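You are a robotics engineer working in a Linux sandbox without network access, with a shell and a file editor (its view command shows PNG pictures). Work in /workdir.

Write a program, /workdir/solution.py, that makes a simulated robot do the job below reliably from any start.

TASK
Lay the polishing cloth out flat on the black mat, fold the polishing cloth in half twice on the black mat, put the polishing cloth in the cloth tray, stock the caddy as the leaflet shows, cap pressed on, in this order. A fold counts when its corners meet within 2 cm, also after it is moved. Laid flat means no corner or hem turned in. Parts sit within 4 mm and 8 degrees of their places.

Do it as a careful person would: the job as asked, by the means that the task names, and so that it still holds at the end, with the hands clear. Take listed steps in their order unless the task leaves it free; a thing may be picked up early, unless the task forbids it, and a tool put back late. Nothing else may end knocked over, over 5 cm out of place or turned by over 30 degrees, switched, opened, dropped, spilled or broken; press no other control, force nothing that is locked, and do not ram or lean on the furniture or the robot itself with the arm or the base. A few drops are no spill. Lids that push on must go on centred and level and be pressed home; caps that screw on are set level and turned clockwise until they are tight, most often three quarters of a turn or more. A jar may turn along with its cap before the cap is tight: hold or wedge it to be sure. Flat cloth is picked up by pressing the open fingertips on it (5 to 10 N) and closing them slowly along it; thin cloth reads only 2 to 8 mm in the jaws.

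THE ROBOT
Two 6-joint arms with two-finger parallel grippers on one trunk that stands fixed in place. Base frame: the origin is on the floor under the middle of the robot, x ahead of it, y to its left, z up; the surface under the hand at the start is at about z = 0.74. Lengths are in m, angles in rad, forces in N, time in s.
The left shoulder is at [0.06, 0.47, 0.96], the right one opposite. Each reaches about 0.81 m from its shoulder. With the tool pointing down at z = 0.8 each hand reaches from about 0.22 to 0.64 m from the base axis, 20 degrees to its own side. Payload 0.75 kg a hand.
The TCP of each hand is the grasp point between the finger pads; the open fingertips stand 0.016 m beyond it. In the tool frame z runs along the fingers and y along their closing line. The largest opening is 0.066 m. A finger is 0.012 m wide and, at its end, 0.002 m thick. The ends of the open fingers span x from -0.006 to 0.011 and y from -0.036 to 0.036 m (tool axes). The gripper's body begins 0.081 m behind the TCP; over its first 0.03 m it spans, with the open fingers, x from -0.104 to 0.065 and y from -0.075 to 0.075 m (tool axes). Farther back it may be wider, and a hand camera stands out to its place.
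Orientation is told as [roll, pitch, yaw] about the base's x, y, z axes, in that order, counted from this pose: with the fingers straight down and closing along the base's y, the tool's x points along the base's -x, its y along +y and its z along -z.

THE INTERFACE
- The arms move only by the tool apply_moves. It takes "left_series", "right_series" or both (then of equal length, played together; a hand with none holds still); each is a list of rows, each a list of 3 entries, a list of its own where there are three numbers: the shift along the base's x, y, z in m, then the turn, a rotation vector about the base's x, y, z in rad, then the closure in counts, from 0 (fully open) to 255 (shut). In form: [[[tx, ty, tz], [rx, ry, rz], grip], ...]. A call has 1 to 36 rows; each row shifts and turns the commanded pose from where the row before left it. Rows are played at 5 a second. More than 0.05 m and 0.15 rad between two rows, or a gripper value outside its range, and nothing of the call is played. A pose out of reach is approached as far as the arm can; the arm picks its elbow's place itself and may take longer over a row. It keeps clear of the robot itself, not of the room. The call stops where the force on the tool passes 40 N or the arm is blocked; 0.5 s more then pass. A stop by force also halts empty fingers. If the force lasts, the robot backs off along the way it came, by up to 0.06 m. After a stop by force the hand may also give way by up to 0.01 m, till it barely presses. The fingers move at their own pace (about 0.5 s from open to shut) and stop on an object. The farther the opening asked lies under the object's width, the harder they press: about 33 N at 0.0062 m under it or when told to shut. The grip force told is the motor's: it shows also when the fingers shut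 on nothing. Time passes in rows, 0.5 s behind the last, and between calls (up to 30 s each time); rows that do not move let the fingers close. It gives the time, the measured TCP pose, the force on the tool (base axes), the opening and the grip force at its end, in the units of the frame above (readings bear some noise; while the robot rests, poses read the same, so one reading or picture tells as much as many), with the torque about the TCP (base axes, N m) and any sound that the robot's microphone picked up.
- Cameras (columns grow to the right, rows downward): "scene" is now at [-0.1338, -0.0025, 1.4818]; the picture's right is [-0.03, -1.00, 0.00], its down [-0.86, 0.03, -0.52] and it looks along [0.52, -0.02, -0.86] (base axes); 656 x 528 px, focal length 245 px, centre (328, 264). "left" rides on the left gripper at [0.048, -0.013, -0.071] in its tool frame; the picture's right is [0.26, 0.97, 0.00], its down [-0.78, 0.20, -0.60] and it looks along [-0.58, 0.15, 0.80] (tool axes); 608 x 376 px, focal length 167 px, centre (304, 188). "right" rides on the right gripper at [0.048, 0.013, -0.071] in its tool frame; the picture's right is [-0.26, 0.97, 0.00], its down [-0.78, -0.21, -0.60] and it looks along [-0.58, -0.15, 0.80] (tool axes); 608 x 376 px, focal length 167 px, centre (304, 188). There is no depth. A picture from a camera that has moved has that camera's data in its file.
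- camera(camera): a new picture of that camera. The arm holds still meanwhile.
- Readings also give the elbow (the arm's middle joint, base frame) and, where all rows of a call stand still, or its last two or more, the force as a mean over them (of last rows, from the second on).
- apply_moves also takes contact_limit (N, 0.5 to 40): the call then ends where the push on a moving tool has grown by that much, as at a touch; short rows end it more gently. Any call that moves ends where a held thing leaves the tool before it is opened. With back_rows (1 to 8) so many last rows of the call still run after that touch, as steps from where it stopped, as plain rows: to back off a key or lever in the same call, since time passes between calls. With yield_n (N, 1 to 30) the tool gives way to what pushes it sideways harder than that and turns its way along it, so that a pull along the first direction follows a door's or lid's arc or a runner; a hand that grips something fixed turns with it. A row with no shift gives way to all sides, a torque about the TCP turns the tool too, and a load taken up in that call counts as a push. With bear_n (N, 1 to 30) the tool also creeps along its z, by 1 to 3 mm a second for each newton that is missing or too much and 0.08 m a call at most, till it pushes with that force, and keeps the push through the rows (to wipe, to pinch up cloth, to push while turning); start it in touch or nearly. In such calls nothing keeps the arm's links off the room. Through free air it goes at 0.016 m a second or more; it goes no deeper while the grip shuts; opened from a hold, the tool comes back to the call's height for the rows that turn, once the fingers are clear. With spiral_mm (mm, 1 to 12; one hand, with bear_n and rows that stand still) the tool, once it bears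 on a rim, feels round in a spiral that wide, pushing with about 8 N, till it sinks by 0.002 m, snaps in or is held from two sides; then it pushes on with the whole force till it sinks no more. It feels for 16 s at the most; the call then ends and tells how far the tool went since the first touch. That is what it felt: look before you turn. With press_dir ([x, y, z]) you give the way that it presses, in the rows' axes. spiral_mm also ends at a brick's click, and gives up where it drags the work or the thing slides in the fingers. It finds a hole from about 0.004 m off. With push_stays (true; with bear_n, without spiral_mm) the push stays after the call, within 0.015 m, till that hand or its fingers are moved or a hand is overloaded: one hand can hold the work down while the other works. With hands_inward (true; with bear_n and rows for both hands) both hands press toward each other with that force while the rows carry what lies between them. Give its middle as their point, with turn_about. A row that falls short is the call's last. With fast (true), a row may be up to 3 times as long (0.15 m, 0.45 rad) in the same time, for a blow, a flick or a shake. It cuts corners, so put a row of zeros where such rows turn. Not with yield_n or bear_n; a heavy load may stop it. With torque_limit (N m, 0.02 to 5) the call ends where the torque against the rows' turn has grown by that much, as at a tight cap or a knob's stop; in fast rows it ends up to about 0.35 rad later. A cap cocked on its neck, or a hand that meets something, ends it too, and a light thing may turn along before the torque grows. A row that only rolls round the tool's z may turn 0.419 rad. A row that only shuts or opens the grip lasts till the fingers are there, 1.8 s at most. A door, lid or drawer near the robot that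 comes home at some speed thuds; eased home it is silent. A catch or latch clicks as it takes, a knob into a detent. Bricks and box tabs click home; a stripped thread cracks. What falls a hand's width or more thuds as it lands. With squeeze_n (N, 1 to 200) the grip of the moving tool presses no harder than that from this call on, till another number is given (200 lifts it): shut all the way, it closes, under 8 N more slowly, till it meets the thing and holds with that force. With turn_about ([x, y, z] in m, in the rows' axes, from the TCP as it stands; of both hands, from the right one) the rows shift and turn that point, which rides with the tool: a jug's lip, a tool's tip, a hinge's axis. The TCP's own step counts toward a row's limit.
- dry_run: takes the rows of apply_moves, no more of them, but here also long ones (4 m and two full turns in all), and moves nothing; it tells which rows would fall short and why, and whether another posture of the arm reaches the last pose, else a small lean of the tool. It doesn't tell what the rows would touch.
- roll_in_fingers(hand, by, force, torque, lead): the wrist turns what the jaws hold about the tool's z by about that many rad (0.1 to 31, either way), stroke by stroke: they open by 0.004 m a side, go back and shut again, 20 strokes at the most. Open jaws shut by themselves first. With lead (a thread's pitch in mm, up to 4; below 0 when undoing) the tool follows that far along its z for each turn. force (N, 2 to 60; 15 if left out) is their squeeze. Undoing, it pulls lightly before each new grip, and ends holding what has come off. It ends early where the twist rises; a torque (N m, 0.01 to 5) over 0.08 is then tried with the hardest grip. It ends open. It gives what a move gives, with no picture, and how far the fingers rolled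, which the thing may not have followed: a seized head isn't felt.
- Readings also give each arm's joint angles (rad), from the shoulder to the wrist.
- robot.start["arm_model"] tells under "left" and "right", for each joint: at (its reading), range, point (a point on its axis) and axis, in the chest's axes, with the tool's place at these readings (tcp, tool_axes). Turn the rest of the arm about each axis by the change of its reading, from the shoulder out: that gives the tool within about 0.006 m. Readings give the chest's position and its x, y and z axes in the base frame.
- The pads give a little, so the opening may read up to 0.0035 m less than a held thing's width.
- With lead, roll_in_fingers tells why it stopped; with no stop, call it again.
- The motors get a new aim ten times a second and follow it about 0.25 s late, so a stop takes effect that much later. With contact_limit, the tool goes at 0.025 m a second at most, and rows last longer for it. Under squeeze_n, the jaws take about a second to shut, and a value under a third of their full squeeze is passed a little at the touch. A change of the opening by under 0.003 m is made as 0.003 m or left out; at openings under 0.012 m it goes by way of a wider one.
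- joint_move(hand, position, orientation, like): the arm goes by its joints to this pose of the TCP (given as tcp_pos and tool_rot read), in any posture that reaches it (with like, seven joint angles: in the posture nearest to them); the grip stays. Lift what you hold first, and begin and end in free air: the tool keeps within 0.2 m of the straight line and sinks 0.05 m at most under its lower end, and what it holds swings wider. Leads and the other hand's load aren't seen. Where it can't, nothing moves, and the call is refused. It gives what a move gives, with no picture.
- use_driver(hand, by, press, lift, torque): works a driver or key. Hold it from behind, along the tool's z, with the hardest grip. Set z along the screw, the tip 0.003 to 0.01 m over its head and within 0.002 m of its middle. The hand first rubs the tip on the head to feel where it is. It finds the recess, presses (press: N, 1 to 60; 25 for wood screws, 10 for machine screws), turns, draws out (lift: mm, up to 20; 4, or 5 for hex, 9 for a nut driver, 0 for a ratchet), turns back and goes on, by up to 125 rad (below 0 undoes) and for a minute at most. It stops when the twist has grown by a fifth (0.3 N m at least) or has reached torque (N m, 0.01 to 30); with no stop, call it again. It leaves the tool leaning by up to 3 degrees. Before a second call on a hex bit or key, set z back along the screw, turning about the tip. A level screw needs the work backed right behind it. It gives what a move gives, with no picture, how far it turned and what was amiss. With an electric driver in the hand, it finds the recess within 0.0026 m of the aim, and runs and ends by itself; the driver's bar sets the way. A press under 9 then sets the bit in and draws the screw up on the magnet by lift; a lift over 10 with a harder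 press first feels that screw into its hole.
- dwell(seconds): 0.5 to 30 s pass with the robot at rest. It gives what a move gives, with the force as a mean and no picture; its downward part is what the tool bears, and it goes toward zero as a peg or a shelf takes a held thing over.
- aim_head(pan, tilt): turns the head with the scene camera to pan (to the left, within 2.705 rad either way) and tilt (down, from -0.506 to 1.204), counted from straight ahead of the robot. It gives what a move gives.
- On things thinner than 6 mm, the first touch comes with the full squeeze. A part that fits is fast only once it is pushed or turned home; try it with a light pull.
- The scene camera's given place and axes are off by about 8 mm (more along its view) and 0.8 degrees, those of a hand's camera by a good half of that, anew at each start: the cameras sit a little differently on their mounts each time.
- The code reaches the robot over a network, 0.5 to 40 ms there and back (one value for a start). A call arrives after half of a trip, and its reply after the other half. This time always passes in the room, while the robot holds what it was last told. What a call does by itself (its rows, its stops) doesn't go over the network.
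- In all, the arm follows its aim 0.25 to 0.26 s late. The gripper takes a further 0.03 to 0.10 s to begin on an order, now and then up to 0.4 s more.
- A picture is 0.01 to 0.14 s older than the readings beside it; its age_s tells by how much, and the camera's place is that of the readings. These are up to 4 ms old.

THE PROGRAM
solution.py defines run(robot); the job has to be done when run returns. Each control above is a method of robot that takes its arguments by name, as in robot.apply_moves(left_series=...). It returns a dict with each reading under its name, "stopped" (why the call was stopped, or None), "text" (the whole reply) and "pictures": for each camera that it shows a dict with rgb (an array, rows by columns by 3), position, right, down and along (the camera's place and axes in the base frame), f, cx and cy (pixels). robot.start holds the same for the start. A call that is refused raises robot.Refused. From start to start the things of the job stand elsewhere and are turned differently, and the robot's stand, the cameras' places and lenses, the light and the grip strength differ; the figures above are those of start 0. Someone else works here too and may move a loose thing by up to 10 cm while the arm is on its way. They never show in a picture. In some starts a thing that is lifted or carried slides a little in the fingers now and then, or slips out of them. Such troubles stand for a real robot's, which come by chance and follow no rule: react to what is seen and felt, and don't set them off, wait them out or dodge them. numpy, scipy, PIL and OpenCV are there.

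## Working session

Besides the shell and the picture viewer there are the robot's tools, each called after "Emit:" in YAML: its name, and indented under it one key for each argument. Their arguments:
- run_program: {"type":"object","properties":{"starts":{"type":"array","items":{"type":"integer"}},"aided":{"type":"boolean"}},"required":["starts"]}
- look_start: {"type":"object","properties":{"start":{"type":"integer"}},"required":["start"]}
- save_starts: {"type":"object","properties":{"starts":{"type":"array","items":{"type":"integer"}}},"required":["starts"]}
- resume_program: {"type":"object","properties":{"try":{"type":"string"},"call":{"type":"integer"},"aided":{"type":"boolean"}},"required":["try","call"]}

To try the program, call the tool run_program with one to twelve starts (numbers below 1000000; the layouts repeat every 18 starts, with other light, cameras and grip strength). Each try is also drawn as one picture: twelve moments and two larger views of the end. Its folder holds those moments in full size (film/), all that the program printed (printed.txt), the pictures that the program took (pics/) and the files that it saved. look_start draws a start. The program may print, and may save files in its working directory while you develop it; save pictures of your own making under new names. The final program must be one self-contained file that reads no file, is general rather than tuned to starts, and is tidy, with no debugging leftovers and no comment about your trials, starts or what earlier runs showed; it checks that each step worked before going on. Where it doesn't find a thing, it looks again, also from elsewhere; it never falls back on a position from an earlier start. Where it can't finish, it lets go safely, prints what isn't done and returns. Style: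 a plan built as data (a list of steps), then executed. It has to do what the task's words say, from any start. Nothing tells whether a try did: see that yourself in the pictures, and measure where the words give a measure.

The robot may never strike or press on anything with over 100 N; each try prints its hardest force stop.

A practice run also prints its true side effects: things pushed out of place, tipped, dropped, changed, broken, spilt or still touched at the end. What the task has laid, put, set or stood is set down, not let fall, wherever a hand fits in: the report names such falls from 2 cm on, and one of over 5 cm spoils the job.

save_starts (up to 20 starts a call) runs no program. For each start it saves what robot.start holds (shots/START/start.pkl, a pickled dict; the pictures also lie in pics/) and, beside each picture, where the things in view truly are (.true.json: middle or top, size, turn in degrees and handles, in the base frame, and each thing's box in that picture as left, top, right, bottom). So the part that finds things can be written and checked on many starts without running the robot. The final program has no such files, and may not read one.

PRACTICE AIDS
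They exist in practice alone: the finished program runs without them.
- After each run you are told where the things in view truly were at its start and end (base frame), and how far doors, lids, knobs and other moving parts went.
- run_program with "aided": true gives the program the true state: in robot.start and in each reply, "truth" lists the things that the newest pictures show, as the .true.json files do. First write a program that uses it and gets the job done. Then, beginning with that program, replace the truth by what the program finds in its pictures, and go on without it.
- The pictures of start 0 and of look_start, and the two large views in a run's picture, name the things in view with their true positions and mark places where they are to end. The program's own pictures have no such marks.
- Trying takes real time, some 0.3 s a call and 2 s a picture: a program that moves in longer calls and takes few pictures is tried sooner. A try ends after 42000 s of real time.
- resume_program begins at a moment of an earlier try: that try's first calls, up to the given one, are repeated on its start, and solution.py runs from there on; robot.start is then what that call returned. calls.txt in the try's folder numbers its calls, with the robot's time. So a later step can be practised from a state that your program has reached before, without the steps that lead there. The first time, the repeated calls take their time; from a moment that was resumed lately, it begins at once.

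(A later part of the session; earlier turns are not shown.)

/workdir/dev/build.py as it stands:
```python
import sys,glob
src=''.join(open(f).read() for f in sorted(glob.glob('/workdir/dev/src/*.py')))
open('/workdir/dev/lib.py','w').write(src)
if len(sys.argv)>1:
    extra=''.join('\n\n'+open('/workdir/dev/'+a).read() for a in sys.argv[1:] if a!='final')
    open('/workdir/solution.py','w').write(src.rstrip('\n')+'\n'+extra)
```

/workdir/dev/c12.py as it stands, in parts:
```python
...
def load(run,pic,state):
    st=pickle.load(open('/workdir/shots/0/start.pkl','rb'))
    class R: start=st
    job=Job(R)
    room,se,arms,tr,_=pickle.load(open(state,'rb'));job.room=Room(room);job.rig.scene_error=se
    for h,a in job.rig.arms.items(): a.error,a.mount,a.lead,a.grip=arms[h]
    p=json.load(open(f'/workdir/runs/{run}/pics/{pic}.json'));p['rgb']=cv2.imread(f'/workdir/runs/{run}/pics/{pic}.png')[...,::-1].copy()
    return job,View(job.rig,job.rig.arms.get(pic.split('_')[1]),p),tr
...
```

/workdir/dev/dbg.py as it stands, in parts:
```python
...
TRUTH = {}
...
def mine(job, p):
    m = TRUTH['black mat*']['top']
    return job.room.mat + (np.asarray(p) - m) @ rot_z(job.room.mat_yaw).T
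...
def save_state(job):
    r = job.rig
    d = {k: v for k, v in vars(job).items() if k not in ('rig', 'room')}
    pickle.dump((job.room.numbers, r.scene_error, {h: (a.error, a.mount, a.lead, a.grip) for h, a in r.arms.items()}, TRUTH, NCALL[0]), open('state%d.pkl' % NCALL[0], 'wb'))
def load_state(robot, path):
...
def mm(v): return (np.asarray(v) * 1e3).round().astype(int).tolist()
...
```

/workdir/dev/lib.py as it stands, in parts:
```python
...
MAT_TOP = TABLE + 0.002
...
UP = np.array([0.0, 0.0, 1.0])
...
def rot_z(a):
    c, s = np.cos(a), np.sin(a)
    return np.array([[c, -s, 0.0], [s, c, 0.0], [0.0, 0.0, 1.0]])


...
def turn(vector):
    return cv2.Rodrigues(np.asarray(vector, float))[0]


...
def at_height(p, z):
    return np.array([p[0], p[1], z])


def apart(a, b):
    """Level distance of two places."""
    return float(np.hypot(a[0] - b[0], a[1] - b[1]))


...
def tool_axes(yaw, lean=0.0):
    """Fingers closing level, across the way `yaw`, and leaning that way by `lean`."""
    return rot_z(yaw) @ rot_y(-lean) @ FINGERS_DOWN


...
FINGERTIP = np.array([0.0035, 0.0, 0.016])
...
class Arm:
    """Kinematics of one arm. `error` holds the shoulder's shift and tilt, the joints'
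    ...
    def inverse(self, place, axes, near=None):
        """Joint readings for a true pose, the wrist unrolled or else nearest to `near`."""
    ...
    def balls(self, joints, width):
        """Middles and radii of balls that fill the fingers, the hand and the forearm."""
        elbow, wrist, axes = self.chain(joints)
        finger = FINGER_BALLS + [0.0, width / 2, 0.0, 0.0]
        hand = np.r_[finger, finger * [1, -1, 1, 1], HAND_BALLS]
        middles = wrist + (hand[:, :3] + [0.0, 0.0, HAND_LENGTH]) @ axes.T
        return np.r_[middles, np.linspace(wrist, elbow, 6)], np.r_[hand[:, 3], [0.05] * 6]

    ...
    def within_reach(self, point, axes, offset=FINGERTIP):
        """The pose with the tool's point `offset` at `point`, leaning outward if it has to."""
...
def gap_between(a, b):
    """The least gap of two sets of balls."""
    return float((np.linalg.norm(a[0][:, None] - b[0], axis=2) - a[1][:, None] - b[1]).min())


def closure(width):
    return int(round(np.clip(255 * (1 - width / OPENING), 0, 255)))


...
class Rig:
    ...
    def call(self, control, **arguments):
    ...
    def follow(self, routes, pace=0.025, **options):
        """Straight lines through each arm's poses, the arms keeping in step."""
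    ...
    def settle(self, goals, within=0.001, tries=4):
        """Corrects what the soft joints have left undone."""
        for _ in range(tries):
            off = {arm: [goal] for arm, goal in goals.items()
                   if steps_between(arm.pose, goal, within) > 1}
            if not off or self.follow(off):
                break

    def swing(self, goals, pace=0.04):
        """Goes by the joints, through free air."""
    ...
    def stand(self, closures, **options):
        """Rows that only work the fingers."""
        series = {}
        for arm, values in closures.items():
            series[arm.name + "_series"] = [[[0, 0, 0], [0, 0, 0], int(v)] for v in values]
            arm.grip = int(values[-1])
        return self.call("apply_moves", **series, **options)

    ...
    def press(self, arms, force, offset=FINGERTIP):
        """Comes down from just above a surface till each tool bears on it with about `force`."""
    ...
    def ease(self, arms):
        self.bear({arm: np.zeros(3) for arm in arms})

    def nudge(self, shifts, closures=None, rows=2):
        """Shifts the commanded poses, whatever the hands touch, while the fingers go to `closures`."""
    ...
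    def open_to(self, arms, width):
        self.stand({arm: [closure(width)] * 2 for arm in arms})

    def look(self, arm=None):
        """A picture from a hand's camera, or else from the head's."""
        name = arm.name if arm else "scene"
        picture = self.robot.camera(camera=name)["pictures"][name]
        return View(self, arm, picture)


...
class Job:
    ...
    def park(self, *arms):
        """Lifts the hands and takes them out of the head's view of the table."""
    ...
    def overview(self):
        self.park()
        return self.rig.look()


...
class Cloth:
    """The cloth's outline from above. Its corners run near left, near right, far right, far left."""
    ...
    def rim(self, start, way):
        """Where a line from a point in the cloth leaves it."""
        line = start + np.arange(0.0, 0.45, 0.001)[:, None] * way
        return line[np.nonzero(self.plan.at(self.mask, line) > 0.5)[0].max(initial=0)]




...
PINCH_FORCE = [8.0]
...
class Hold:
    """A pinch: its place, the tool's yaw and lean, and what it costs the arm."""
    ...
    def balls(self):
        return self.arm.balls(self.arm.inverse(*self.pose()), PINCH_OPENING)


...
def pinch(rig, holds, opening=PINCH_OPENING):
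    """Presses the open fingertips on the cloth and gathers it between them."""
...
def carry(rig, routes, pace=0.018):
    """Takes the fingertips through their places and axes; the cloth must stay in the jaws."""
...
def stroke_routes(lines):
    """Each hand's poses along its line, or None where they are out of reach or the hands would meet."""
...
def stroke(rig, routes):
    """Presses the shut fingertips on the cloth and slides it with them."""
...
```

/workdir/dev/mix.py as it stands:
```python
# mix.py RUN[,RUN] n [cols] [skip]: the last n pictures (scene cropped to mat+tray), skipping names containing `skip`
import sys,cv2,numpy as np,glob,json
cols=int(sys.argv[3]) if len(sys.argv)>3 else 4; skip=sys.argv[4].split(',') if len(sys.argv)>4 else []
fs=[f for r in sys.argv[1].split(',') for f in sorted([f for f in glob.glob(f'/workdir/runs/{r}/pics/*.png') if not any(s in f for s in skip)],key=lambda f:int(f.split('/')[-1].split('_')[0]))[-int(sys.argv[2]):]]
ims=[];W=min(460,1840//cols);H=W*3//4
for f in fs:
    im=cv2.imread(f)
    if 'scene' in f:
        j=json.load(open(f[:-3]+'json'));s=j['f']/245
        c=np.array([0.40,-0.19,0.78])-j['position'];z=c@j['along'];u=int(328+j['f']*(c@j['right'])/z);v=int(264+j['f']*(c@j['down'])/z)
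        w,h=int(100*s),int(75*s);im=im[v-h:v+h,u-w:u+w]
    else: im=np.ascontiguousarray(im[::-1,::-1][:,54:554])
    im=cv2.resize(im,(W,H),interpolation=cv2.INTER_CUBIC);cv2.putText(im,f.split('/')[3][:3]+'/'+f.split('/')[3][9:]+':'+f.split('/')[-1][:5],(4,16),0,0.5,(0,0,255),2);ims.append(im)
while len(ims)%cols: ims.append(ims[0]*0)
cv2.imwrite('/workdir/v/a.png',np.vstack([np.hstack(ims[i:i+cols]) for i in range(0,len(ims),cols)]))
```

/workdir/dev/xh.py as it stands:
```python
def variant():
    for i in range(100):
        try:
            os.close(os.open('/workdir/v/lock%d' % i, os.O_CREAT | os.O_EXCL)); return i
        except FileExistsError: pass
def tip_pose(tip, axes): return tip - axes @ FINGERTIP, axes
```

```bash
cd /workdir; python3 dev/mix.py 047_start5 12 4
```

```text
(no output)
```

View /workdir/v/a.png

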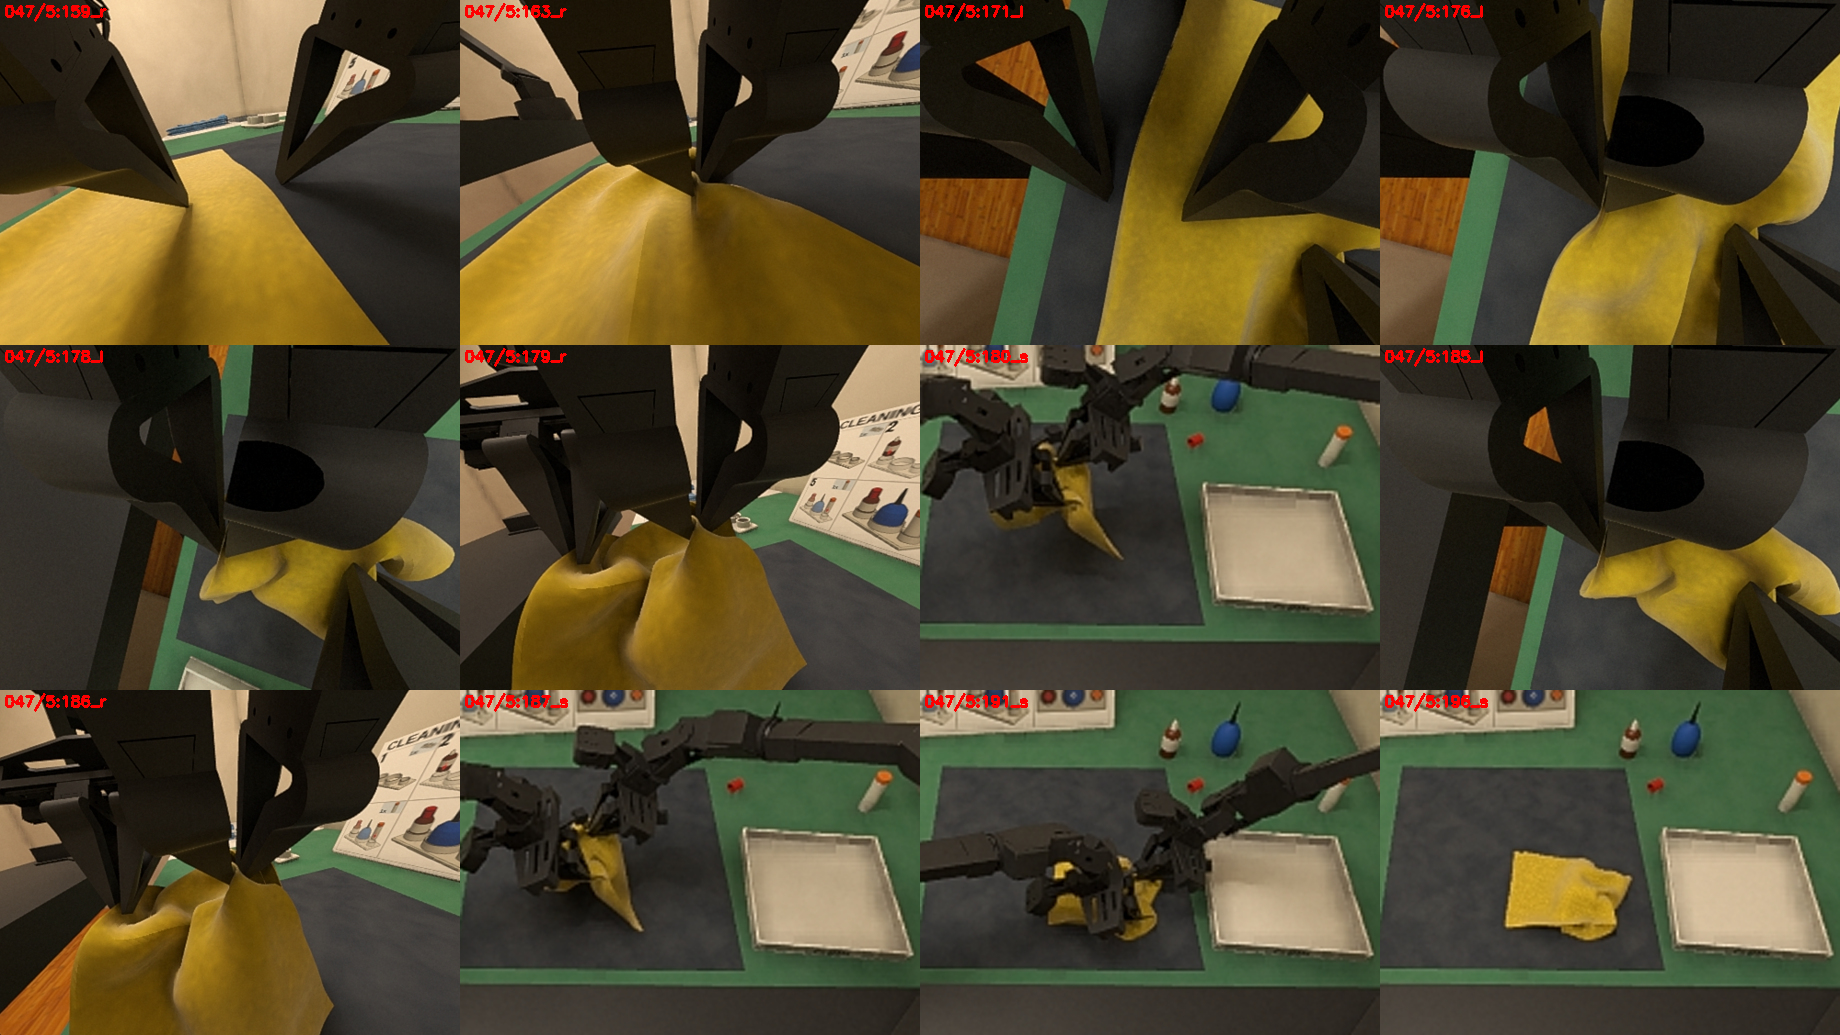

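```bash
cd /workdir
cat > dev/x25.py <<'E'
def report(job, cl, on_mat): pass
def main(robot):
    job = load_state(robot, '/workdir/runs/032_start5/state124.pkl'); rig = job.rig; L, R = rig.left, rig.right
    R.grip = 255
    carry(rig, {R: [(R.tip + [-.05, 0, .04], tool_axes(-np.pi / 2)), (R.tip + [-.12, 0, .05], tool_axes(-np.pi / 2))]})
    rig.swing({L: L.within_reach(np.array([.46, .07, .83]), tool_axes(-np.pi / 2, .2))}); rig.look(L); rig.look(R)
E
python3 dev/build.py dbg.py xh.py x25.py; tail -3 runs/044_start5/calls.txt
```

```text
146 203.1 s camera
147 204.7 s apply_moves
148 204.7 s camera
```

Emit:
resume_program:
  try: "044_start5"
  call: 148
  aided: true

```text
start 5: the program ran to its end; ended at 211 s after 6 calls; force stops 0; side effects: lens cloth is still touched; picture: runs/048_start5/film.png
truly, at the start (base frame, m): polishing cloth middle [0.409, 0.319, 0.741], its own corners [[0.254, 0.477, 0.741], [0.251, 0.175, 0.741], [0.555, 0.167, 0.742], [0.558, 0.467, 0.741]], 100% lying open; black mat top [0.455, -0.05, 0.742], turned -90.0 degrees; cloth tray top [0.38, -0.397, 0.744], turned -94.0 degrees; cleaning caddy middle [0.594, 0.324, 0.756], turned 98.0 degrees; dropper bottle middle [0.705, -0.269, 0.78], turned 14.0 degrees; dust blower middle [0.714, -0.375, 0.797], turned 174.0 degrees; swab tube middle [0.567, -0.531, 0.78], turned 108.0 degrees; dropper cap middle [0.612, -0.306, 0.75], turned 33.0 degrees; cloth tray middle [0.38, -0.397, 0.752], turned -94.0 degrees
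truly, at the end (base frame, m): polishing cloth middle [0.334, -0.048, 0.762], its own corners [[0.437, 0.105, 0.743], [0.435, -0.19, 0.743], [0.347, -0.071, 0.744], [0.34, -0.04, 0.744]], 50% lying open; black mat top [0.455, -0.05, 0.742], turned -90.0 degrees; cloth tray top [0.38, -0.397, 0.744], turned -94.0 degrees; cleaning caddy middle [0.594, 0.324, 0.756], turned 98.0 degrees; dropper bottle middle [0.705, -0.269, 0.78], turned 14.0 degrees; dust blower middle [0.714, -0.375, 0.797], turned 174.0 degrees; swab tube middle [0.567, -0.531, 0.78], turned 108.0 degrees; dropper cap middle [0.612, -0.306, 0.75], turned 33.0 degrees; cloth tray middle [0.38, -0.397, 0.752], turned -94.0 degrees; leaflet middle [0.857, 0.046, 0.873], turned -85.0 degrees
```

```bash
cd /workdir; python3 dev/mix.py 048_start5 2 2
```

```text
(no output)
```

View /workdir/v/a.png

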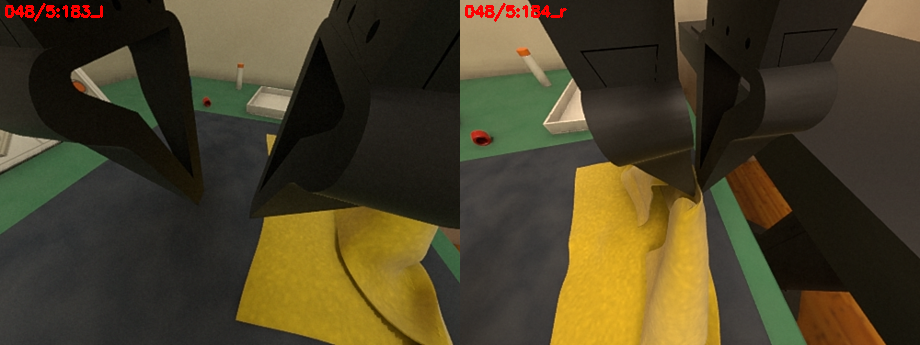

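```bash
cd /workdir; cat > dev/x26.py <<'E'
def report(job, cl, on_mat): pass
def truth(job): return mine(job, TRUTH['polishing cloth']['own_corners'])
def main(robot):
    job = load_state(robot, '/workdir/runs/032_start5/state124.pkl'); rig = job.rig; L, R = rig.left, rig.right
    cl = Cloth(job.overview(), job.room); print(mm(truth(job)), cl.yaw, cl.sides)
    goal = np.array([.435, -.02, MAT_TOP]); start = at_height(cl.centre, MAT_TOP)
    lines = {}
    for arm, spoke in ((L, [-.035, .10, 0]), (R, [.05, -.10, 0])):
        lines[arm] = [start + s * (goal - start) + rot_z(cl.yaw + s * (np.pi / 2 - cl.yaw)) @ spoke * (1 + .015 * s) for s in np.linspace(0, 1, 10)]
    routes = stroke_routes(lines); print(routes is not None)
    stroke(rig, routes)
    cl = Cloth(job.overview(), job.room); print(mm(truth(job)), cl.yaw, cl.sides, TRUTH['polishing cloth']['top_z']); save_state(job)
E
python3 dev/build.py dbg.py xh.py x26.py
```

```text
(no output)
```

Emit:
resume_program:
  try: "032_start5"
  call: 124
  aided: true

```text
start 5: the program ran to its end; ended at 176 s after 2 calls; force stops 0; side effects: none; picture: runs/049_start5/film.png
truly, at the start (base frame, m): polishing cloth middle [0.409, 0.319, 0.741], its own corners [[0.254, 0.477, 0.741], [0.251, 0.175, 0.741], [0.555, 0.167, 0.742], [0.558, 0.467, 0.741]], 100% lying open; black mat top [0.455, -0.05, 0.742], turned -90.0 degrees; cloth tray top [0.38, -0.397, 0.744], turned -94.0 degrees; cleaning caddy middle [0.594, 0.324, 0.756], turned 98.0 degrees; dropper bottle middle [0.705, -0.269, 0.78], turned 14.0 degrees; dust blower middle [0.714, -0.375, 0.797], turned 174.0 degrees; swab tube middle [0.567, -0.531, 0.78], turned 108.0 degrees; dropper cap middle [0.612, -0.306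, 0.75], turned 33.0 degrees; cloth tray middle [0.38, -0.397, 0.752], turned -94.0 degrees
truly, at the end (base frame, m): polishing cloth middle [0.359, -0.045, 0.744], its own corners [[0.43, 0.111, 0.743], [0.43, -0.192, 0.743], [0.43, -0.196, 0.747], [0.431, 0.106, 0.744]], 53% lying open; black mat top [0.455, -0.05, 0.742], turned -90.0 degrees; cloth tray top [0.38, -0.397, 0.744], turned -94.0 degrees; cleaning caddy middle [0.594, 0.324, 0.756], turned 98.0 degrees; dropper bottle middle [0.705, -0.269, 0.78], turned 14.0 degrees; dust blower middle [0.714, -0.375, 0.797], turned 174.0 degrees; swab tube middle [0.567, -0.531, 0.78], turned 108.0 degrees; dropper cap middle [0.612, -0.306, 0.75], turned 33.0 degrees; cloth tray middle [0.38, -0.397, 0.752], turned -94.0 degrees
[[430, 114, 743], [431, -189, 743], [431, -193, 747], [431, 109, 744]] 0.0038389104470163806 [0.1558 0.3121]
False
ERR TypeError("'NoneType' object is not iterable") ['main:1204', 'stroke:1031']
```

```bash
cd /workdir; python3 dev/mix.py 049_start5 2 2; ls runs/049_start5
```

```text
calls.txt
film
film.png
pics
printed.txt
solution.py
```

View /workdir/v/a.png

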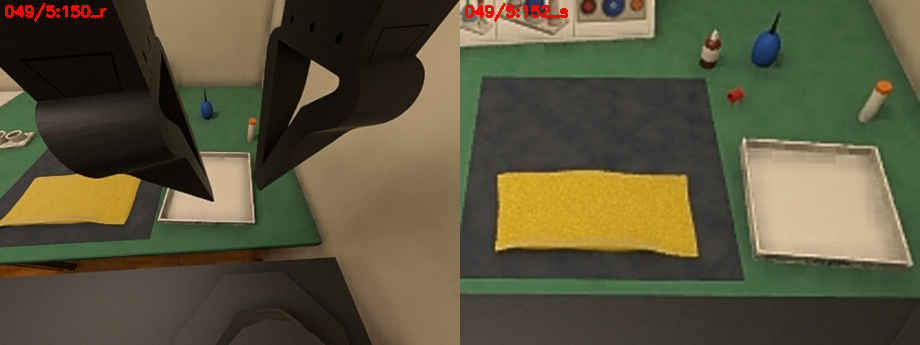

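```bash
cd /workdir; cat > dev/t5.py <<'E'
import sys; sys.path.insert(0,'/workdir/dev')
from lib import *
import pickle
st=pickle.load(open('/workdir/shots/0/start.pkl','rb'))
L,R=Arm('left',st),Arm('right',st)
start=np.array([.36,-.04,MAT_TOP])
for goal in ([.435,-.02],[.435,-.03]):
  goal=at_height(goal,MAT_TOP)
  for sl,sr in (([-.035,.10,0],[.05,-.10,0]),([-.03,.10,0],[.035,-.10,0]),([-.03,.09,0],[.04,-.09,0])):
    lines={a:[start+s*(goal-start)+rot_z(s*np.pi/2)@sp*(1+.015*s) for s in np.linspace(0,1,10)] for a,sp in ((L,sl),(R,sr))}
    print([round(max(apart(p,a.shoulder) for p in l),3) for a,l in lines.items()], round(min(p[0] for p in lines[L]),3), end=' ')
    for yaws in itertools.product((0.0,1.3,-1.3),repeat=2):
        try: routes={a:[a.within_reach(p,tool_axes(y)) for p in l] for y,(a,l) in zip(yaws,lines.items())}
        except Failed: print('x',end=' ');continue
        sh=[[a.balls(a.inverse(*p),0.) for p in r] for a,r in routes.items()]
        print(round(min(gap_between(a,b) for a,b in zip(*sh)),3),end=' ')
    print()
E
python3 dev/t5.py
```

```text
[0.592, 0.691] 0.302 -0.022 -0.028 -0.025 -0.006 -0.009 -0.005 -0.006 -0.008 -0.005 
[0.588, 0.68] 0.305 -0.014 -0.016 -0.016 0.005 0.002 0.006 -0.0 -0.021 0.001 
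[0.593, 0.677] 0.312 -0.032 -0.034 -0.032 -0.009 -0.012 -0.008 -0.007 -0.016 -0.006 
[0.601, 0.684] 0.302 -0.017 -0.018 -0.015 -0.003 -0.006 -0.003 -0.002 -0.005 -0.002 
[0.597, 0.673] 0.305 -0.009 -0.011 -0.008 0.003 -0.001 0.003 0.004 -0.021 0.004 
[0.601, 0.67] 0.312 -0.023 -0.024 -0.026 -0.004 -0.008 -0.003 -0.004 -0.016 -0.002 
```

```bash
cd /workdir; sed -i 's/for sl,sr in (.*/for sl,sr in (([0,.11,0],[.0,-.11,0]),([0,.12,0],[.02,-.11,0]),([.01,.12,0],[.03,-.11,0]),([-.01,.125,0],[.02,-.11,0])):/' dev/t5.py; python3 dev/t5.py
```

```text
[0.556, 0.663] 0.314 0.019 0.003 0.014 0.058 0.039 0.051 0.017 -0.04 0.028 
[0.551, 0.677] 0.304 0.013 0.01 0.015 0.055 0.049 0.054 0.025 -0.025 0.025 
[0.542, 0.684] 0.308 0.011 0.008 0.012 0.055 0.047 0.054 0.023 -0.025 0.023 
[0.558, 0.677] 0.296 0.014 0.011 0.016 0.049 0.046 0.05 0.025 -0.018 0.025 
[0.565, 0.656] 0.314 0.021 0.003 0.013 0.056 0.039 0.052 0.017 -0.04 0.03 
[0.56, 0.67] 0.304 0.02 0.01 0.017 0.051 0.048 0.052 0.026 -0.025 0.027 
[0.551, 0.677] 0.308 0.013 0.01 0.015 0.055 0.049 0.054 0.025 -0.025 0.025 
[0.567, 0.67] 0.296 0.019 0.015 0.019 0.046 0.043 0.047 0.027 -0.018 0.028 
```

```bash
cd /workdir; sed -i 's/(L, \[-.035, .10, 0\]), (R, \[.05, -.10, 0\])/(L, [0, .12, 0]), (R, [.02, -.11, 0])/' dev/x26.py; python3 dev/build.py dbg.py xh.py x26.py
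```

```text
(no output)
```

Emit:
resume_program:
  try: "032_start5"
  call: 124
  aided: true

```text
start 5: the program ran to its end; ended at 200 s after 14 calls; force stops 0; side effects: none; picture: runs/050_start5/film.png
truly, at the start (base frame, m): polishing cloth middle [0.409, 0.319, 0.741], its own corners [[0.254, 0.477, 0.741], [0.251, 0.175, 0.741], [0.555, 0.167, 0.742], [0.558, 0.467, 0.741]], 100% lying open; black mat top [0.455, -0.05, 0.742], turned -90.0 degrees; cloth tray top [0.38, -0.397, 0.744], turned -94.0 degrees; cleaning caddy middle [0.594, 0.324, 0.756], turned 98.0 degrees; dropper bottle middle [0.705, -0.269, 0.78], turned 14.0 degrees; dust blower middle [0.714, -0.375, 0.797], turned 174.0 degrees; swab tube middle [0.567, -0.531, 0.78], turned 108.0 degrees; dropper cap middle [0.612, -0.306, 0.75], turned 33.0 degrees; cloth tray middle [0.38, -0.397, 0.752], turned -94.0 degrees
truly, at the end (base frame, m): polishing cloth middle [0.427, -0.022, 0.744], its own corners [[0.286, 0.06, 0.743], [0.577, 0.037, 0.743], [0.58, 0.039, 0.747], [0.288, 0.06, 0.745]], 51% lying open; black mat top [0.455, -0.05, 0.742], turned -90.0 degrees; cloth tray top [0.38, -0.397, 0.744], turned -94.0 degrees; cleaning caddy middle [0.594, 0.324, 0.756], turned 98.0 degrees; dropper bottle middle [0.705, -0.269, 0.78], turned 14.0 degrees; dust blower middle [0.714, -0.375, 0.797], turned 174.0 degrees; swab tube middle [0.567, -0.531, 0.78], turned 108.0 degrees; dropper cap middle [0.612, -0.306, 0.75], turned 33.0 degrees; cloth tray middle [0.38, -0.397, 0.752], turned -94.0 degrees
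[[430, 114, 743], [431, -189, 743], [431, -193, 747], [431, 109, 744]] 0.0038389104470163806 [0.1558 0.3121]
True
  stroke [4, 3] [('l', [3, 5, 4]), ('r', [6, 0, 6])]
[[286, 63, 743], [577, 41, 743], [580, 43, 747], [288, 63, 745]] 0.0038389104470163806 [0.3012 0.1552] 0.758
```

```bash
cd /workdir; python3 dev/mix.py 050_start5 2 2; ls runs/050_start5
```

```text
calls.txt
film
film.png
pics
printed.txt
solution.py
state138.pkl
```

View /workdir/v/a.png

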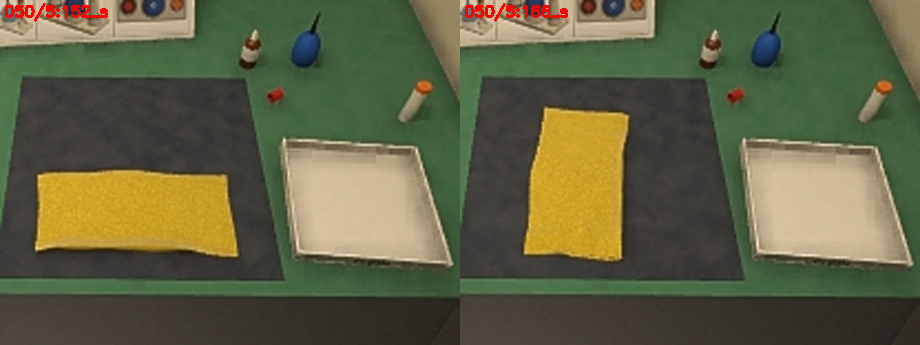

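```bash
cd /workdir
cat > dev/x27.py <<'E'
def report(job, cl, on_mat): pass
def truth(job): return mine(job, TRUTH['polishing cloth']['own_corners'])
def trace(job, tag, hands=False):
    r = job.rig
    if hands: r.look(r.left); r.look(r.right)
    r.look(); c = truth(job)
    print(tag, [mm(p - [0, 0, MAT_TOP]) for p in c], 'tip', mm(r.left.tip - [0, 0, MAT_TOP]), 'worst', mm(max(np.linalg.norm(a - b) for a in c for b in c)))
X, Y = np.eye(3)[:2]
def plough(job, hems, axes, out, inner, outer, force, drop):
    rig = job.rig; opening = inner + outer
    ax = {a: turn(np.cross(UP, out) * np.arcsin(drop / opening)) @ axes[a] for a in hems}
    p = {a: at_height(h + (outer - inner) / 2 * out, MAT_TOP + .0025) for a, h in hems.items()}
    pose = lambda a, z: (p[a] + z * UP - ax[a] @ FINGERTIP, ax[a])
    for a in hems: a.grip = closure(opening)
    rig.swing({a: (pose(a, .06)[0] + a.side * .03 * Y, ax[a]) for a in hems})
    low = {a: pose(a, .007) for a in hems}
    rig.follow({a: [pose(a, .03), low[a]] for a in hems}, .018); rig.settle(low, .001, 3)
    rig.press(low, force); t0 = {a: a.tip for a in hems}
    rig.nudge({a: -out * opening / 2 for a in hems}, 255, rows=15)
    rig.stand({a: [255] * 2 for a in hems}); rig.ease(low)
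    print(*[(mm(t0[a] - p[a]), mm(a.tip - t0[a]), 'w%.1f' % (a.width * 1e3)) for a in hems])
def main(robot):
    V = variant()
    job = load_state(robot, '/workdir/runs/050_start5/state138.pkl'); rig = job.rig; L, R = rig.left, rig.right
    cl = Cloth(job.overview(), job.room); c0 = truth(job); nl, nr, fr, fl = cl.corners; print(mm(cl.corners[:, :2]))
    ax = {L: tool_axes(np.pi / 2, -.33), R: tool_axes(-np.pi / 2, -.33)}
    def go(points, pace): carry(rig, {a: [(p + spokes[a], ax[a]) for p in points] for a in (L, R)}, pace)
    if V == 1:
        PINCH_FORCE[0] = 14; x = c0[:, 0].mean() + .002
        holds = [Hold(a, at_height(cl.rim(at_height([x, cl.middle[1]], MAT_TOP), a.side * Y), MAT_TOP + .002) - a.side * .022 * Y, a.side * np.pi / 2, -.38) for a in (L, R)]
        ax = {h.arm: tool_axes(h.yaw, h.lean) for h in holds}
        pinch(rig, holds, .05); trace(job, 'pinched')
    else:
        hems = {L: cl.rim(nl + [.04, -.020, 0], -X), R: cl.rim(nr + [.04, .020, 0], -X)}
        plough(job, hems, ax, -X, .046, .010, 12, .002); off = c0[[0, 3]].mean(0) - L.tip; trace(job, 'picked', True)
    middle = (L.tip + R.tip) / 2; spokes = {a: at_height(a.tip - middle, 0) for a in (L, R)}; print('span', mm(2 * spokes[L]))
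    P = lambda x, z, y=middle[1]: np.array([x, y, MAT_TOP + z / 1e3])
    if V == 0:
        go([P(.36, 150), P(.33, 280), P(.22, 280)], .02); rig.call('dwell', seconds=1); trace(job, 'hang', True)
        go([P(.22 + b / 1e3, z) for b, z in ((40, 264), (100, 245), (160, 222), (210, 192), (260, 152), (285, 128))], .015); trace(job, 'laid', True)
        e2 = truth(job)[[1, 2]].mean(0)
        go([P(e2[0] + b / 1e3, z) for b, z in ((150, 128), (115, 105), (85, 65))], .015); trace(job, 'back', True)
        end = truth(job)[[1, 2]].mean(0) - off - spokes[L]
        goals = {a: a.within_reach(P(end[0], 12, end[1]) + spokes[a], ax[a]) for a in (L, R)}
        rig.follow({a: [g] for a, g in goals.items()}, .012); rig.settle(goals, .0015, 2); trace(job, 'down', True)
        rig.nudge({a: -.025 * X for a in (L, R)}, closure(.05), rows=6)
    elif V == 1:
        go([P(middle[0], 175), P(.57, 170)], .02); rig.call('dwell', seconds=1); trace(job, 'hang', True)
        go([P(.57 - b / 1e3, z) for b, z in ((10, 150), (70, 132), (130, 112), (180, 85), (230, 48), (270, 16))], .015); trace(job, 'down', True)
        rig.open_to([L, R], .03)
    else:
        e2 = c0[[1, 2]].mean(0)
        go([P(.35, 60), P(.40, 115), P(.46, 115), P(.52, 70)], .015); trace(job, 'over', True)
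        go([P(e2[0] - .025, 12, e2[1] - off[1] - spokes[L][1])], .012); trace(job, 'down', True)
        rig.nudge({a: .0 * X for a in (L, R)}, closure(.04), rows=6)
    rig.follow({a: [a.within_reach(a.tip + .05 * UP, a.pose[1])] for a in (L, R)}); trace(job, 'open', True)
    job.park(); trace(job, 'free'); print(TRUTH['polishing cloth']['top_z']); save_state(job)
E
rm -f v/lock*; python3 dev/build.py dbg.py xh.py x27.py; python3 - <<'E'
import sys; sys.path.insert(0,'/workdir/dev')
from lib import *
import pickle
st=pickle.load(open('/workdir/shots/0/start.pkl','rb'))
L,R=Arm('left',st),Arm('right',st)
for lean in (.33,.38):
  for x,z in ((.304,.745),(.22,1.02),(.505,.87),(.57,.91),(.43,.745),(.55,.754)):
    P={L:L.within_reach(np.array([x,.04,z]),tool_axes(np.pi/2,-lean)),R:R.within_reach(np.array([x,-.066,z]),tool_axes(-np.pi/2,-lean))}
    q={a:a.inverse(*p) for a,p in P.items()}
    print(lean,x,round(gap_between(L.balls(q[L],.056),R.balls(q[R],.056)),3),q[L].round(1),P[L][1][:,2].round(2))
E
```

```text
0.33 0.304 0.031 [-1.   0.6  1.7 -0.4  0.5 -2.2] [-0.   -0.32 -0.95]
0.33 0.22 0.031 [-1.1  0.1  1.6 -0.1  1.2 -2.7] [-0.   -0.32 -0.95]
0.33 0.505 0.031 [-0.7  0.9  0.8 -0.3  1.3 -2.2] [-0.   -0.32 -0.95]
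0.33 0.57 0.057 [-0.6  0.9  0.6 -0.3  1.2 -2.1] [ 0.17 -0.47 -0.87]
0.33 0.43 0.031 [-0.8  0.8  1.3 -0.3  0.8 -2.1] [-0.   -0.32 -0.95]
0.33 0.55 0.035 [-0.6  1.2  0.6 -0.3  1.1 -2.1] [ 0.04 -0.36 -0.93]
0.38 0.304 0.042 [-1.   0.6  1.8 -0.5  0.5 -2.1] [-0.   -0.37 -0.93]
0.38 0.22 0.042 [-1.1  0.1  1.6 -0.2  1.1 -2.7] [-0.   -0.37 -0.93]
0.38 0.505 0.042 [-0.7  0.9  0.8 -0.3  1.2 -2.2] [-0.   -0.37 -0.93]
0.38 0.57 0.064 [-0.6  0.9  0.6 -0.4  1.2 -2.1] [ 0.14 -0.49 -0.86]
0.38 0.43 0.042 [-0.8  0.8  1.4 -0.4  0.7 -2. ] [-0.   -0.37 -0.93]
0.38 0.55 0.046 [-0.6  1.2  0.7 -0.4  1.1 -2. ] [ 0.04 -0.41 -0.91]
```

Emit:
resume_program:
  try: "050_start5"
  call: 138
  aided: true

```text
start 5: the program ran to its end; ended at 250 s after 51 calls; force stops 0; side effects: none; picture: runs/051_start5/film.png
truly, at the start (base frame, m): polishing cloth middle [0.409, 0.319, 0.741], its own corners [[0.254, 0.477, 0.741], [0.251, 0.175, 0.741], [0.555, 0.167, 0.742], [0.558, 0.467, 0.741]], 100% lying open; black mat top [0.455, -0.05, 0.742], turned -90.0 degrees; cloth tray top [0.38, -0.397, 0.744], turned -94.0 degrees; cleaning caddy middle [0.594, 0.324, 0.756], turned 98.0 degrees; dropper bottle middle [0.705, -0.269, 0.78], turned 14.0 degrees; dust blower middle [0.714, -0.375, 0.797], turned 174.0 degrees; swab tube middle [0.567, -0.531, 0.78], turned 108.0 degrees; dropper cap middle [0.612, -0.306, 0.75], turned 33.0 degrees; cloth tray middle [0.38, -0.397, 0.752], turned -94.0 degrees
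truly, at the end (base frame, m): polishing cloth middle [0.378, -0.028, 0.749], its own corners [[0.342, 0.047, 0.745], [0.306, 0.045, 0.743], [0.328, 0.062, 0.743], [0.334, 0.049, 0.753]], 28% lying open; black mat top [0.455, -0.05, 0.742], turned -90.0 degrees; cloth tray top [0.38, -0.397, 0.744], turned -94.0 degrees; cleaning caddy middle [0.594, 0.324, 0.756], turned 98.0 degrees; dropper bottle middle [0.705, -0.269, 0.78], turned 14.0 degrees; dust blower middle [0.714, -0.375, 0.797], turned 174.0 degrees; swab tube middle [0.567, -0.531, 0.78], turned 108.0 degrees; dropper cap middle [0.612, -0.306, 0.75], turned 33.0 degrees; cloth tray middle [0.38, -0.397, 0.752], turned -94.0 degrees
[[283, 60], [279, -81], [570, -103], [579, 44]]
([-2, 4, 2], [24, -5, 3], 'w5.2') ([-6, -5, 2], [29, 3, 3], 'w3.6')
picked [[324, 55, 3], [561, 41, 1], [560, 46, 4], [323, 55, 11]] tip [325, 40, 7] worst 239
span [8, 102, 0]
hang [[223, 55, 280], [233, 34, 11], [245, 63, 29], [222, 55, 289]] tip [224, 40, 285] worst 279
laid [[507, 55, 123], [307, 44, 1], [327, 65, 1], [506, 56, 132]] tip [508, 40, 128] worst 239
back [[405, 55, 61], [307, 44, 1], [327, 65, 1], [404, 56, 69]] tip [406, 40, 66] worst 119
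down [[354, 45, 7], [310, 46, 1], [332, 65, 1], [353, 46, 16]] tip [354, 30, 12] worst 46
open [[342, 50, 3], [306, 48, 1], [328, 65, 1], [334, 52, 11]] tip [334, 33, 59] worst 36
free [[342, 50, 3], [306, 48, 1], [328, 65, 1], [334, 52, 11]] tip [193, 434, 286] worst 36
0.771
```

```bash
cd /workdir; python3 dev/mix.py 051_start5 19 6
```

```text
(no output)
```

View /workdir/v/a.png

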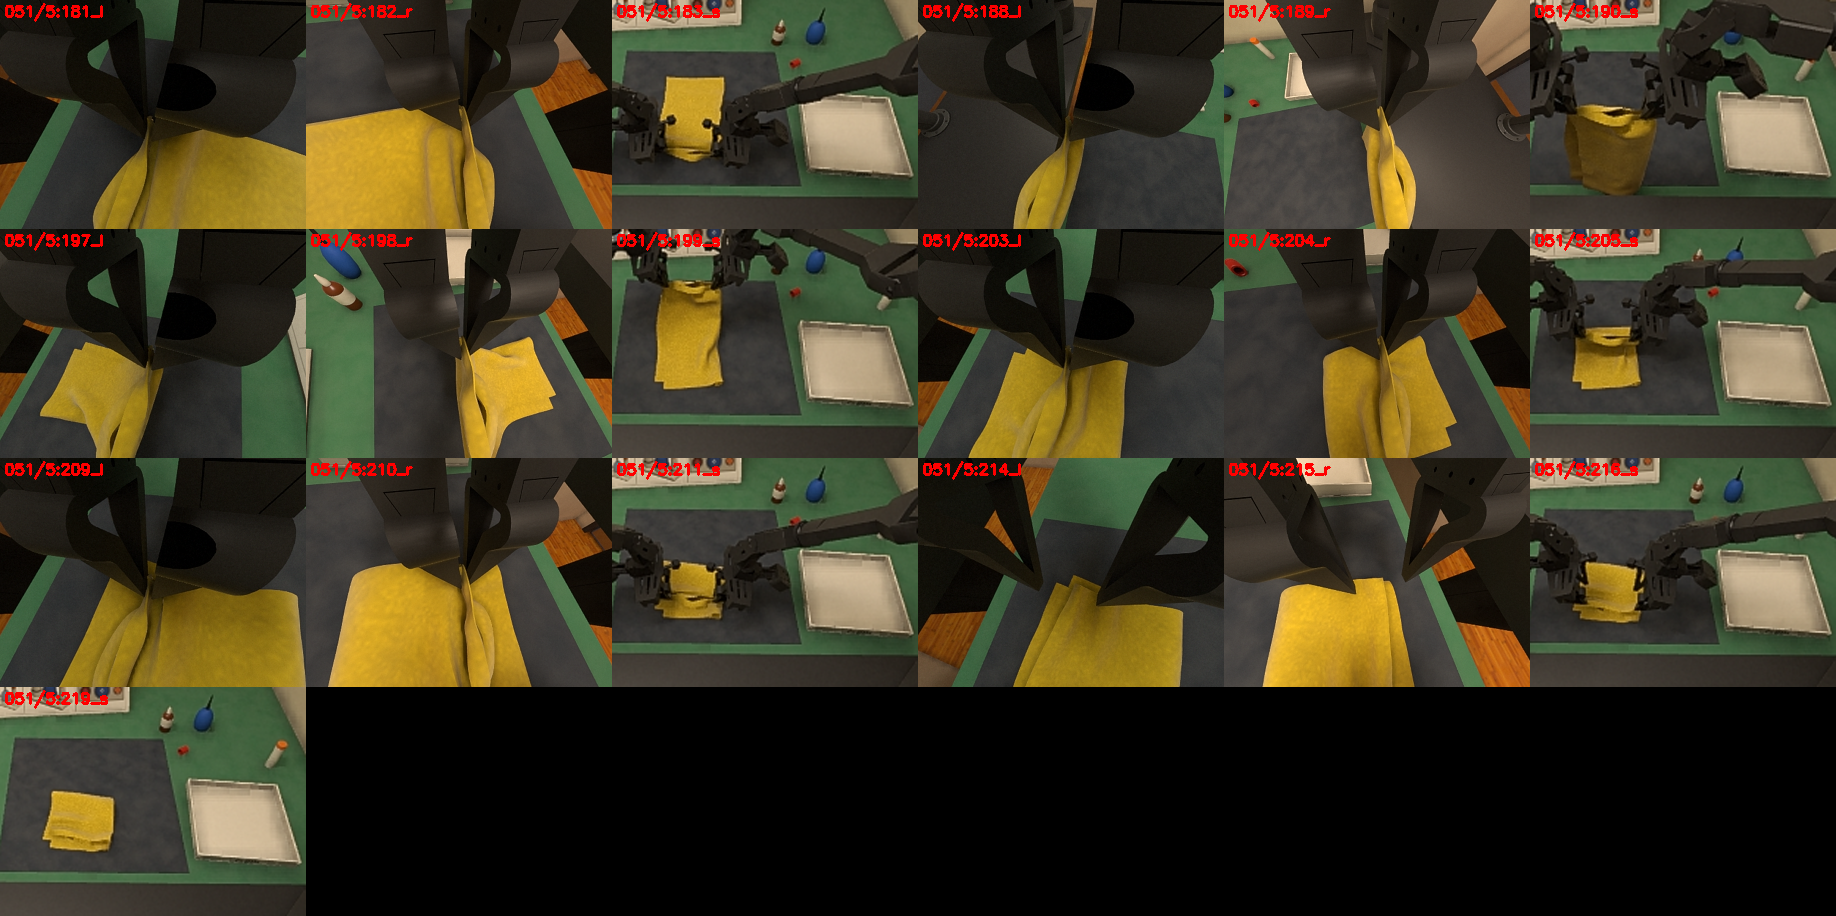

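Emit:
resume_program:
  try: "050_start5"
  call: 138
  aided: true

```text
start 5: the program ran to its end; ended at 243 s after 34 calls; force stops 0; side effects: none; picture: runs/052_start5/film.png
truly, at the start (base frame, m): polishing cloth middle [0.409, 0.319, 0.741], its own corners [[0.254, 0.477, 0.741], [0.251, 0.175, 0.741], [0.555, 0.167, 0.742], [0.558, 0.467, 0.741]], 100% lying open; black mat top [0.455, -0.05, 0.742], turned -90.0 degrees; cloth tray top [0.38, -0.397, 0.744], turned -94.0 degrees; cleaning caddy middle [0.594, 0.324, 0.756], turned 98.0 degrees; dropper bottle middle [0.705, -0.269, 0.78], turned 14.0 degrees; dust blower middle [0.714, -0.375, 0.797], turned 174.0 degrees; swab tube middle [0.567, -0.531, 0.78], turned 108.0 degrees; dropper cap middle [0.612, -0.306, 0.75], turned 33.0 degrees; cloth tray middle [0.38, -0.397, 0.752], turned -94.0 degrees
truly, at the end (base frame, m): polishing cloth middle [0.351, -0.03, 0.747], its own corners [[0.431, 0.055, 0.743], [0.431, 0.006, 0.746], [0.419, 0.038, 0.748], [0.412, 0.054, 0.744]], 29% lying open; black mat top [0.455, -0.05, 0.742], turned -90.0 degrees; cloth tray top [0.38, -0.397, 0.744], turned -94.0 degrees; cleaning caddy middle [0.594, 0.324, 0.756], turned 98.0 degrees; dropper bottle middle [0.705, -0.269, 0.78], turned 14.0 degrees; dust blower middle [0.714, -0.375, 0.797], turned 174.0 degrees; swab tube middle [0.567, -0.531, 0.78], turned 108.0 degrees; dropper cap middle [0.612, -0.306, 0.75], turned 33.0 degrees; cloth tray middle [0.38, -0.397, 0.752], turned -94.0 degrees
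[[283, 60], [279, -81], [570, -103], [579, 44]]
  pinch l w3.1 r w2.3
pinched [[307, 67, 1], [567, 29, 1], [546, 48, 2], [315, 67, 2]] tip [433, 34, 7] worst 263
span [2, 100, 0]
hang [[561, 52, 32], [585, 6, 37], [592, 36, 46], [552, 53, 44]] tip [569, 32, 172] worst 58
down [[430, 58, 1], [430, 9, 4], [418, 42, 6], [412, 57, 2]] tip [302, 34, 22] worst 51
open [[431, 58, 1], [431, 9, 4], [419, 41, 6], [412, 57, 2]] tip [301, 35, 65] worst 52
free [[431, 58, 1], [431, 9, 4], [419, 41, 6], [412, 57, 2]] tip [196, 433, 285] worst 52
0.778
```

Emit:
resume_program:
  try: "050_start5"
  call: 138
  aided: true

```text
start 5: the program ran to its end; ended at 236 s after 34 calls; force stops 0; side effects: none; picture: runs/053_start5/film.png
truly, at the start (base frame, m): polishing cloth middle [0.409, 0.319, 0.741], its own corners [[0.254, 0.477, 0.741], [0.251, 0.175, 0.741], [0.555, 0.167, 0.742], [0.558, 0.467, 0.741]], 100% lying open; black mat top [0.455, -0.05, 0.742], turned -90.0 degrees; cloth tray top [0.38, -0.397, 0.744], turned -94.0 degrees; cleaning caddy middle [0.594, 0.324, 0.756], turned 98.0 degrees; dropper bottle middle [0.705, -0.269, 0.78], turned 14.0 degrees; dust blower middle [0.714, -0.375, 0.797], turned 174.0 degrees; swab tube middle [0.567, -0.531, 0.78], turned 108.0 degrees; dropper cap middle [0.612, -0.306, 0.75], turned 33.0 degrees; cloth tray middle [0.38, -0.397, 0.752], turned -94.0 degrees
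truly, at the end (base frame, m): polishing cloth middle [0.514, -0.035, 0.748], its own corners [[0.598, 0.023, 0.76], [0.579, 0.023, 0.743], [0.582, 0.025, 0.746], [0.617, 0.014, 0.755]], 29% lying open; black mat top [0.455, -0.05, 0.742], turned -90.0 degrees; cloth tray top [0.38, -0.397, 0.744], turned -94.0 degrees; cleaning caddy middle [0.594, 0.324, 0.756], turned 98.0 degrees; dropper bottle middle [0.705, -0.269, 0.78], turned 14.0 degrees; dust blower middle [0.714, -0.375, 0.797], turned 174.0 degrees; swab tube middle [0.567, -0.531, 0.78], turned 108.0 degrees; dropper cap middle [0.612, -0.306, 0.75], turned 33.0 degrees; cloth tray middle [0.38, -0.397, 0.752], turned -94.0 degrees
[[283, 60], [279, -81], [570, -103], [579, 44]]
([-2, 5, 2], [24, -5, 2], 'w4.8') ([-3, -4, 2], [27, 3, 3], 'w3.6')
picked [[324, 54, 1], [564, 34, 1], [568, 35, 5], [323, 55, 5]] tip [324, 40, 7] worst 246
span [7, 101, 0]
over [[521, 53, 63], [571, 32, 1], [574, 34, 5], [520, 54, 67]] tip [522, 39, 69] worst 86
down [[556, 33, 6], [584, 25, 1], [587, 27, 5], [555, 34, 9]] tip [556, 19, 13] worst 33
open [[597, 27, 20], [579, 27, 1], [582, 29, 4], [616, 18, 15]] tip [558, 22, 52] worst 41
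free [[598, 27, 18], [579, 27, 1], [582, 29, 4], [617, 18, 13]] tip [199, 439, 294] worst 41
0.777
```

```bash
cd /workdir; python3 dev/mix.py 052_start5,053_start5 10 5
```

```text
(no output)
```

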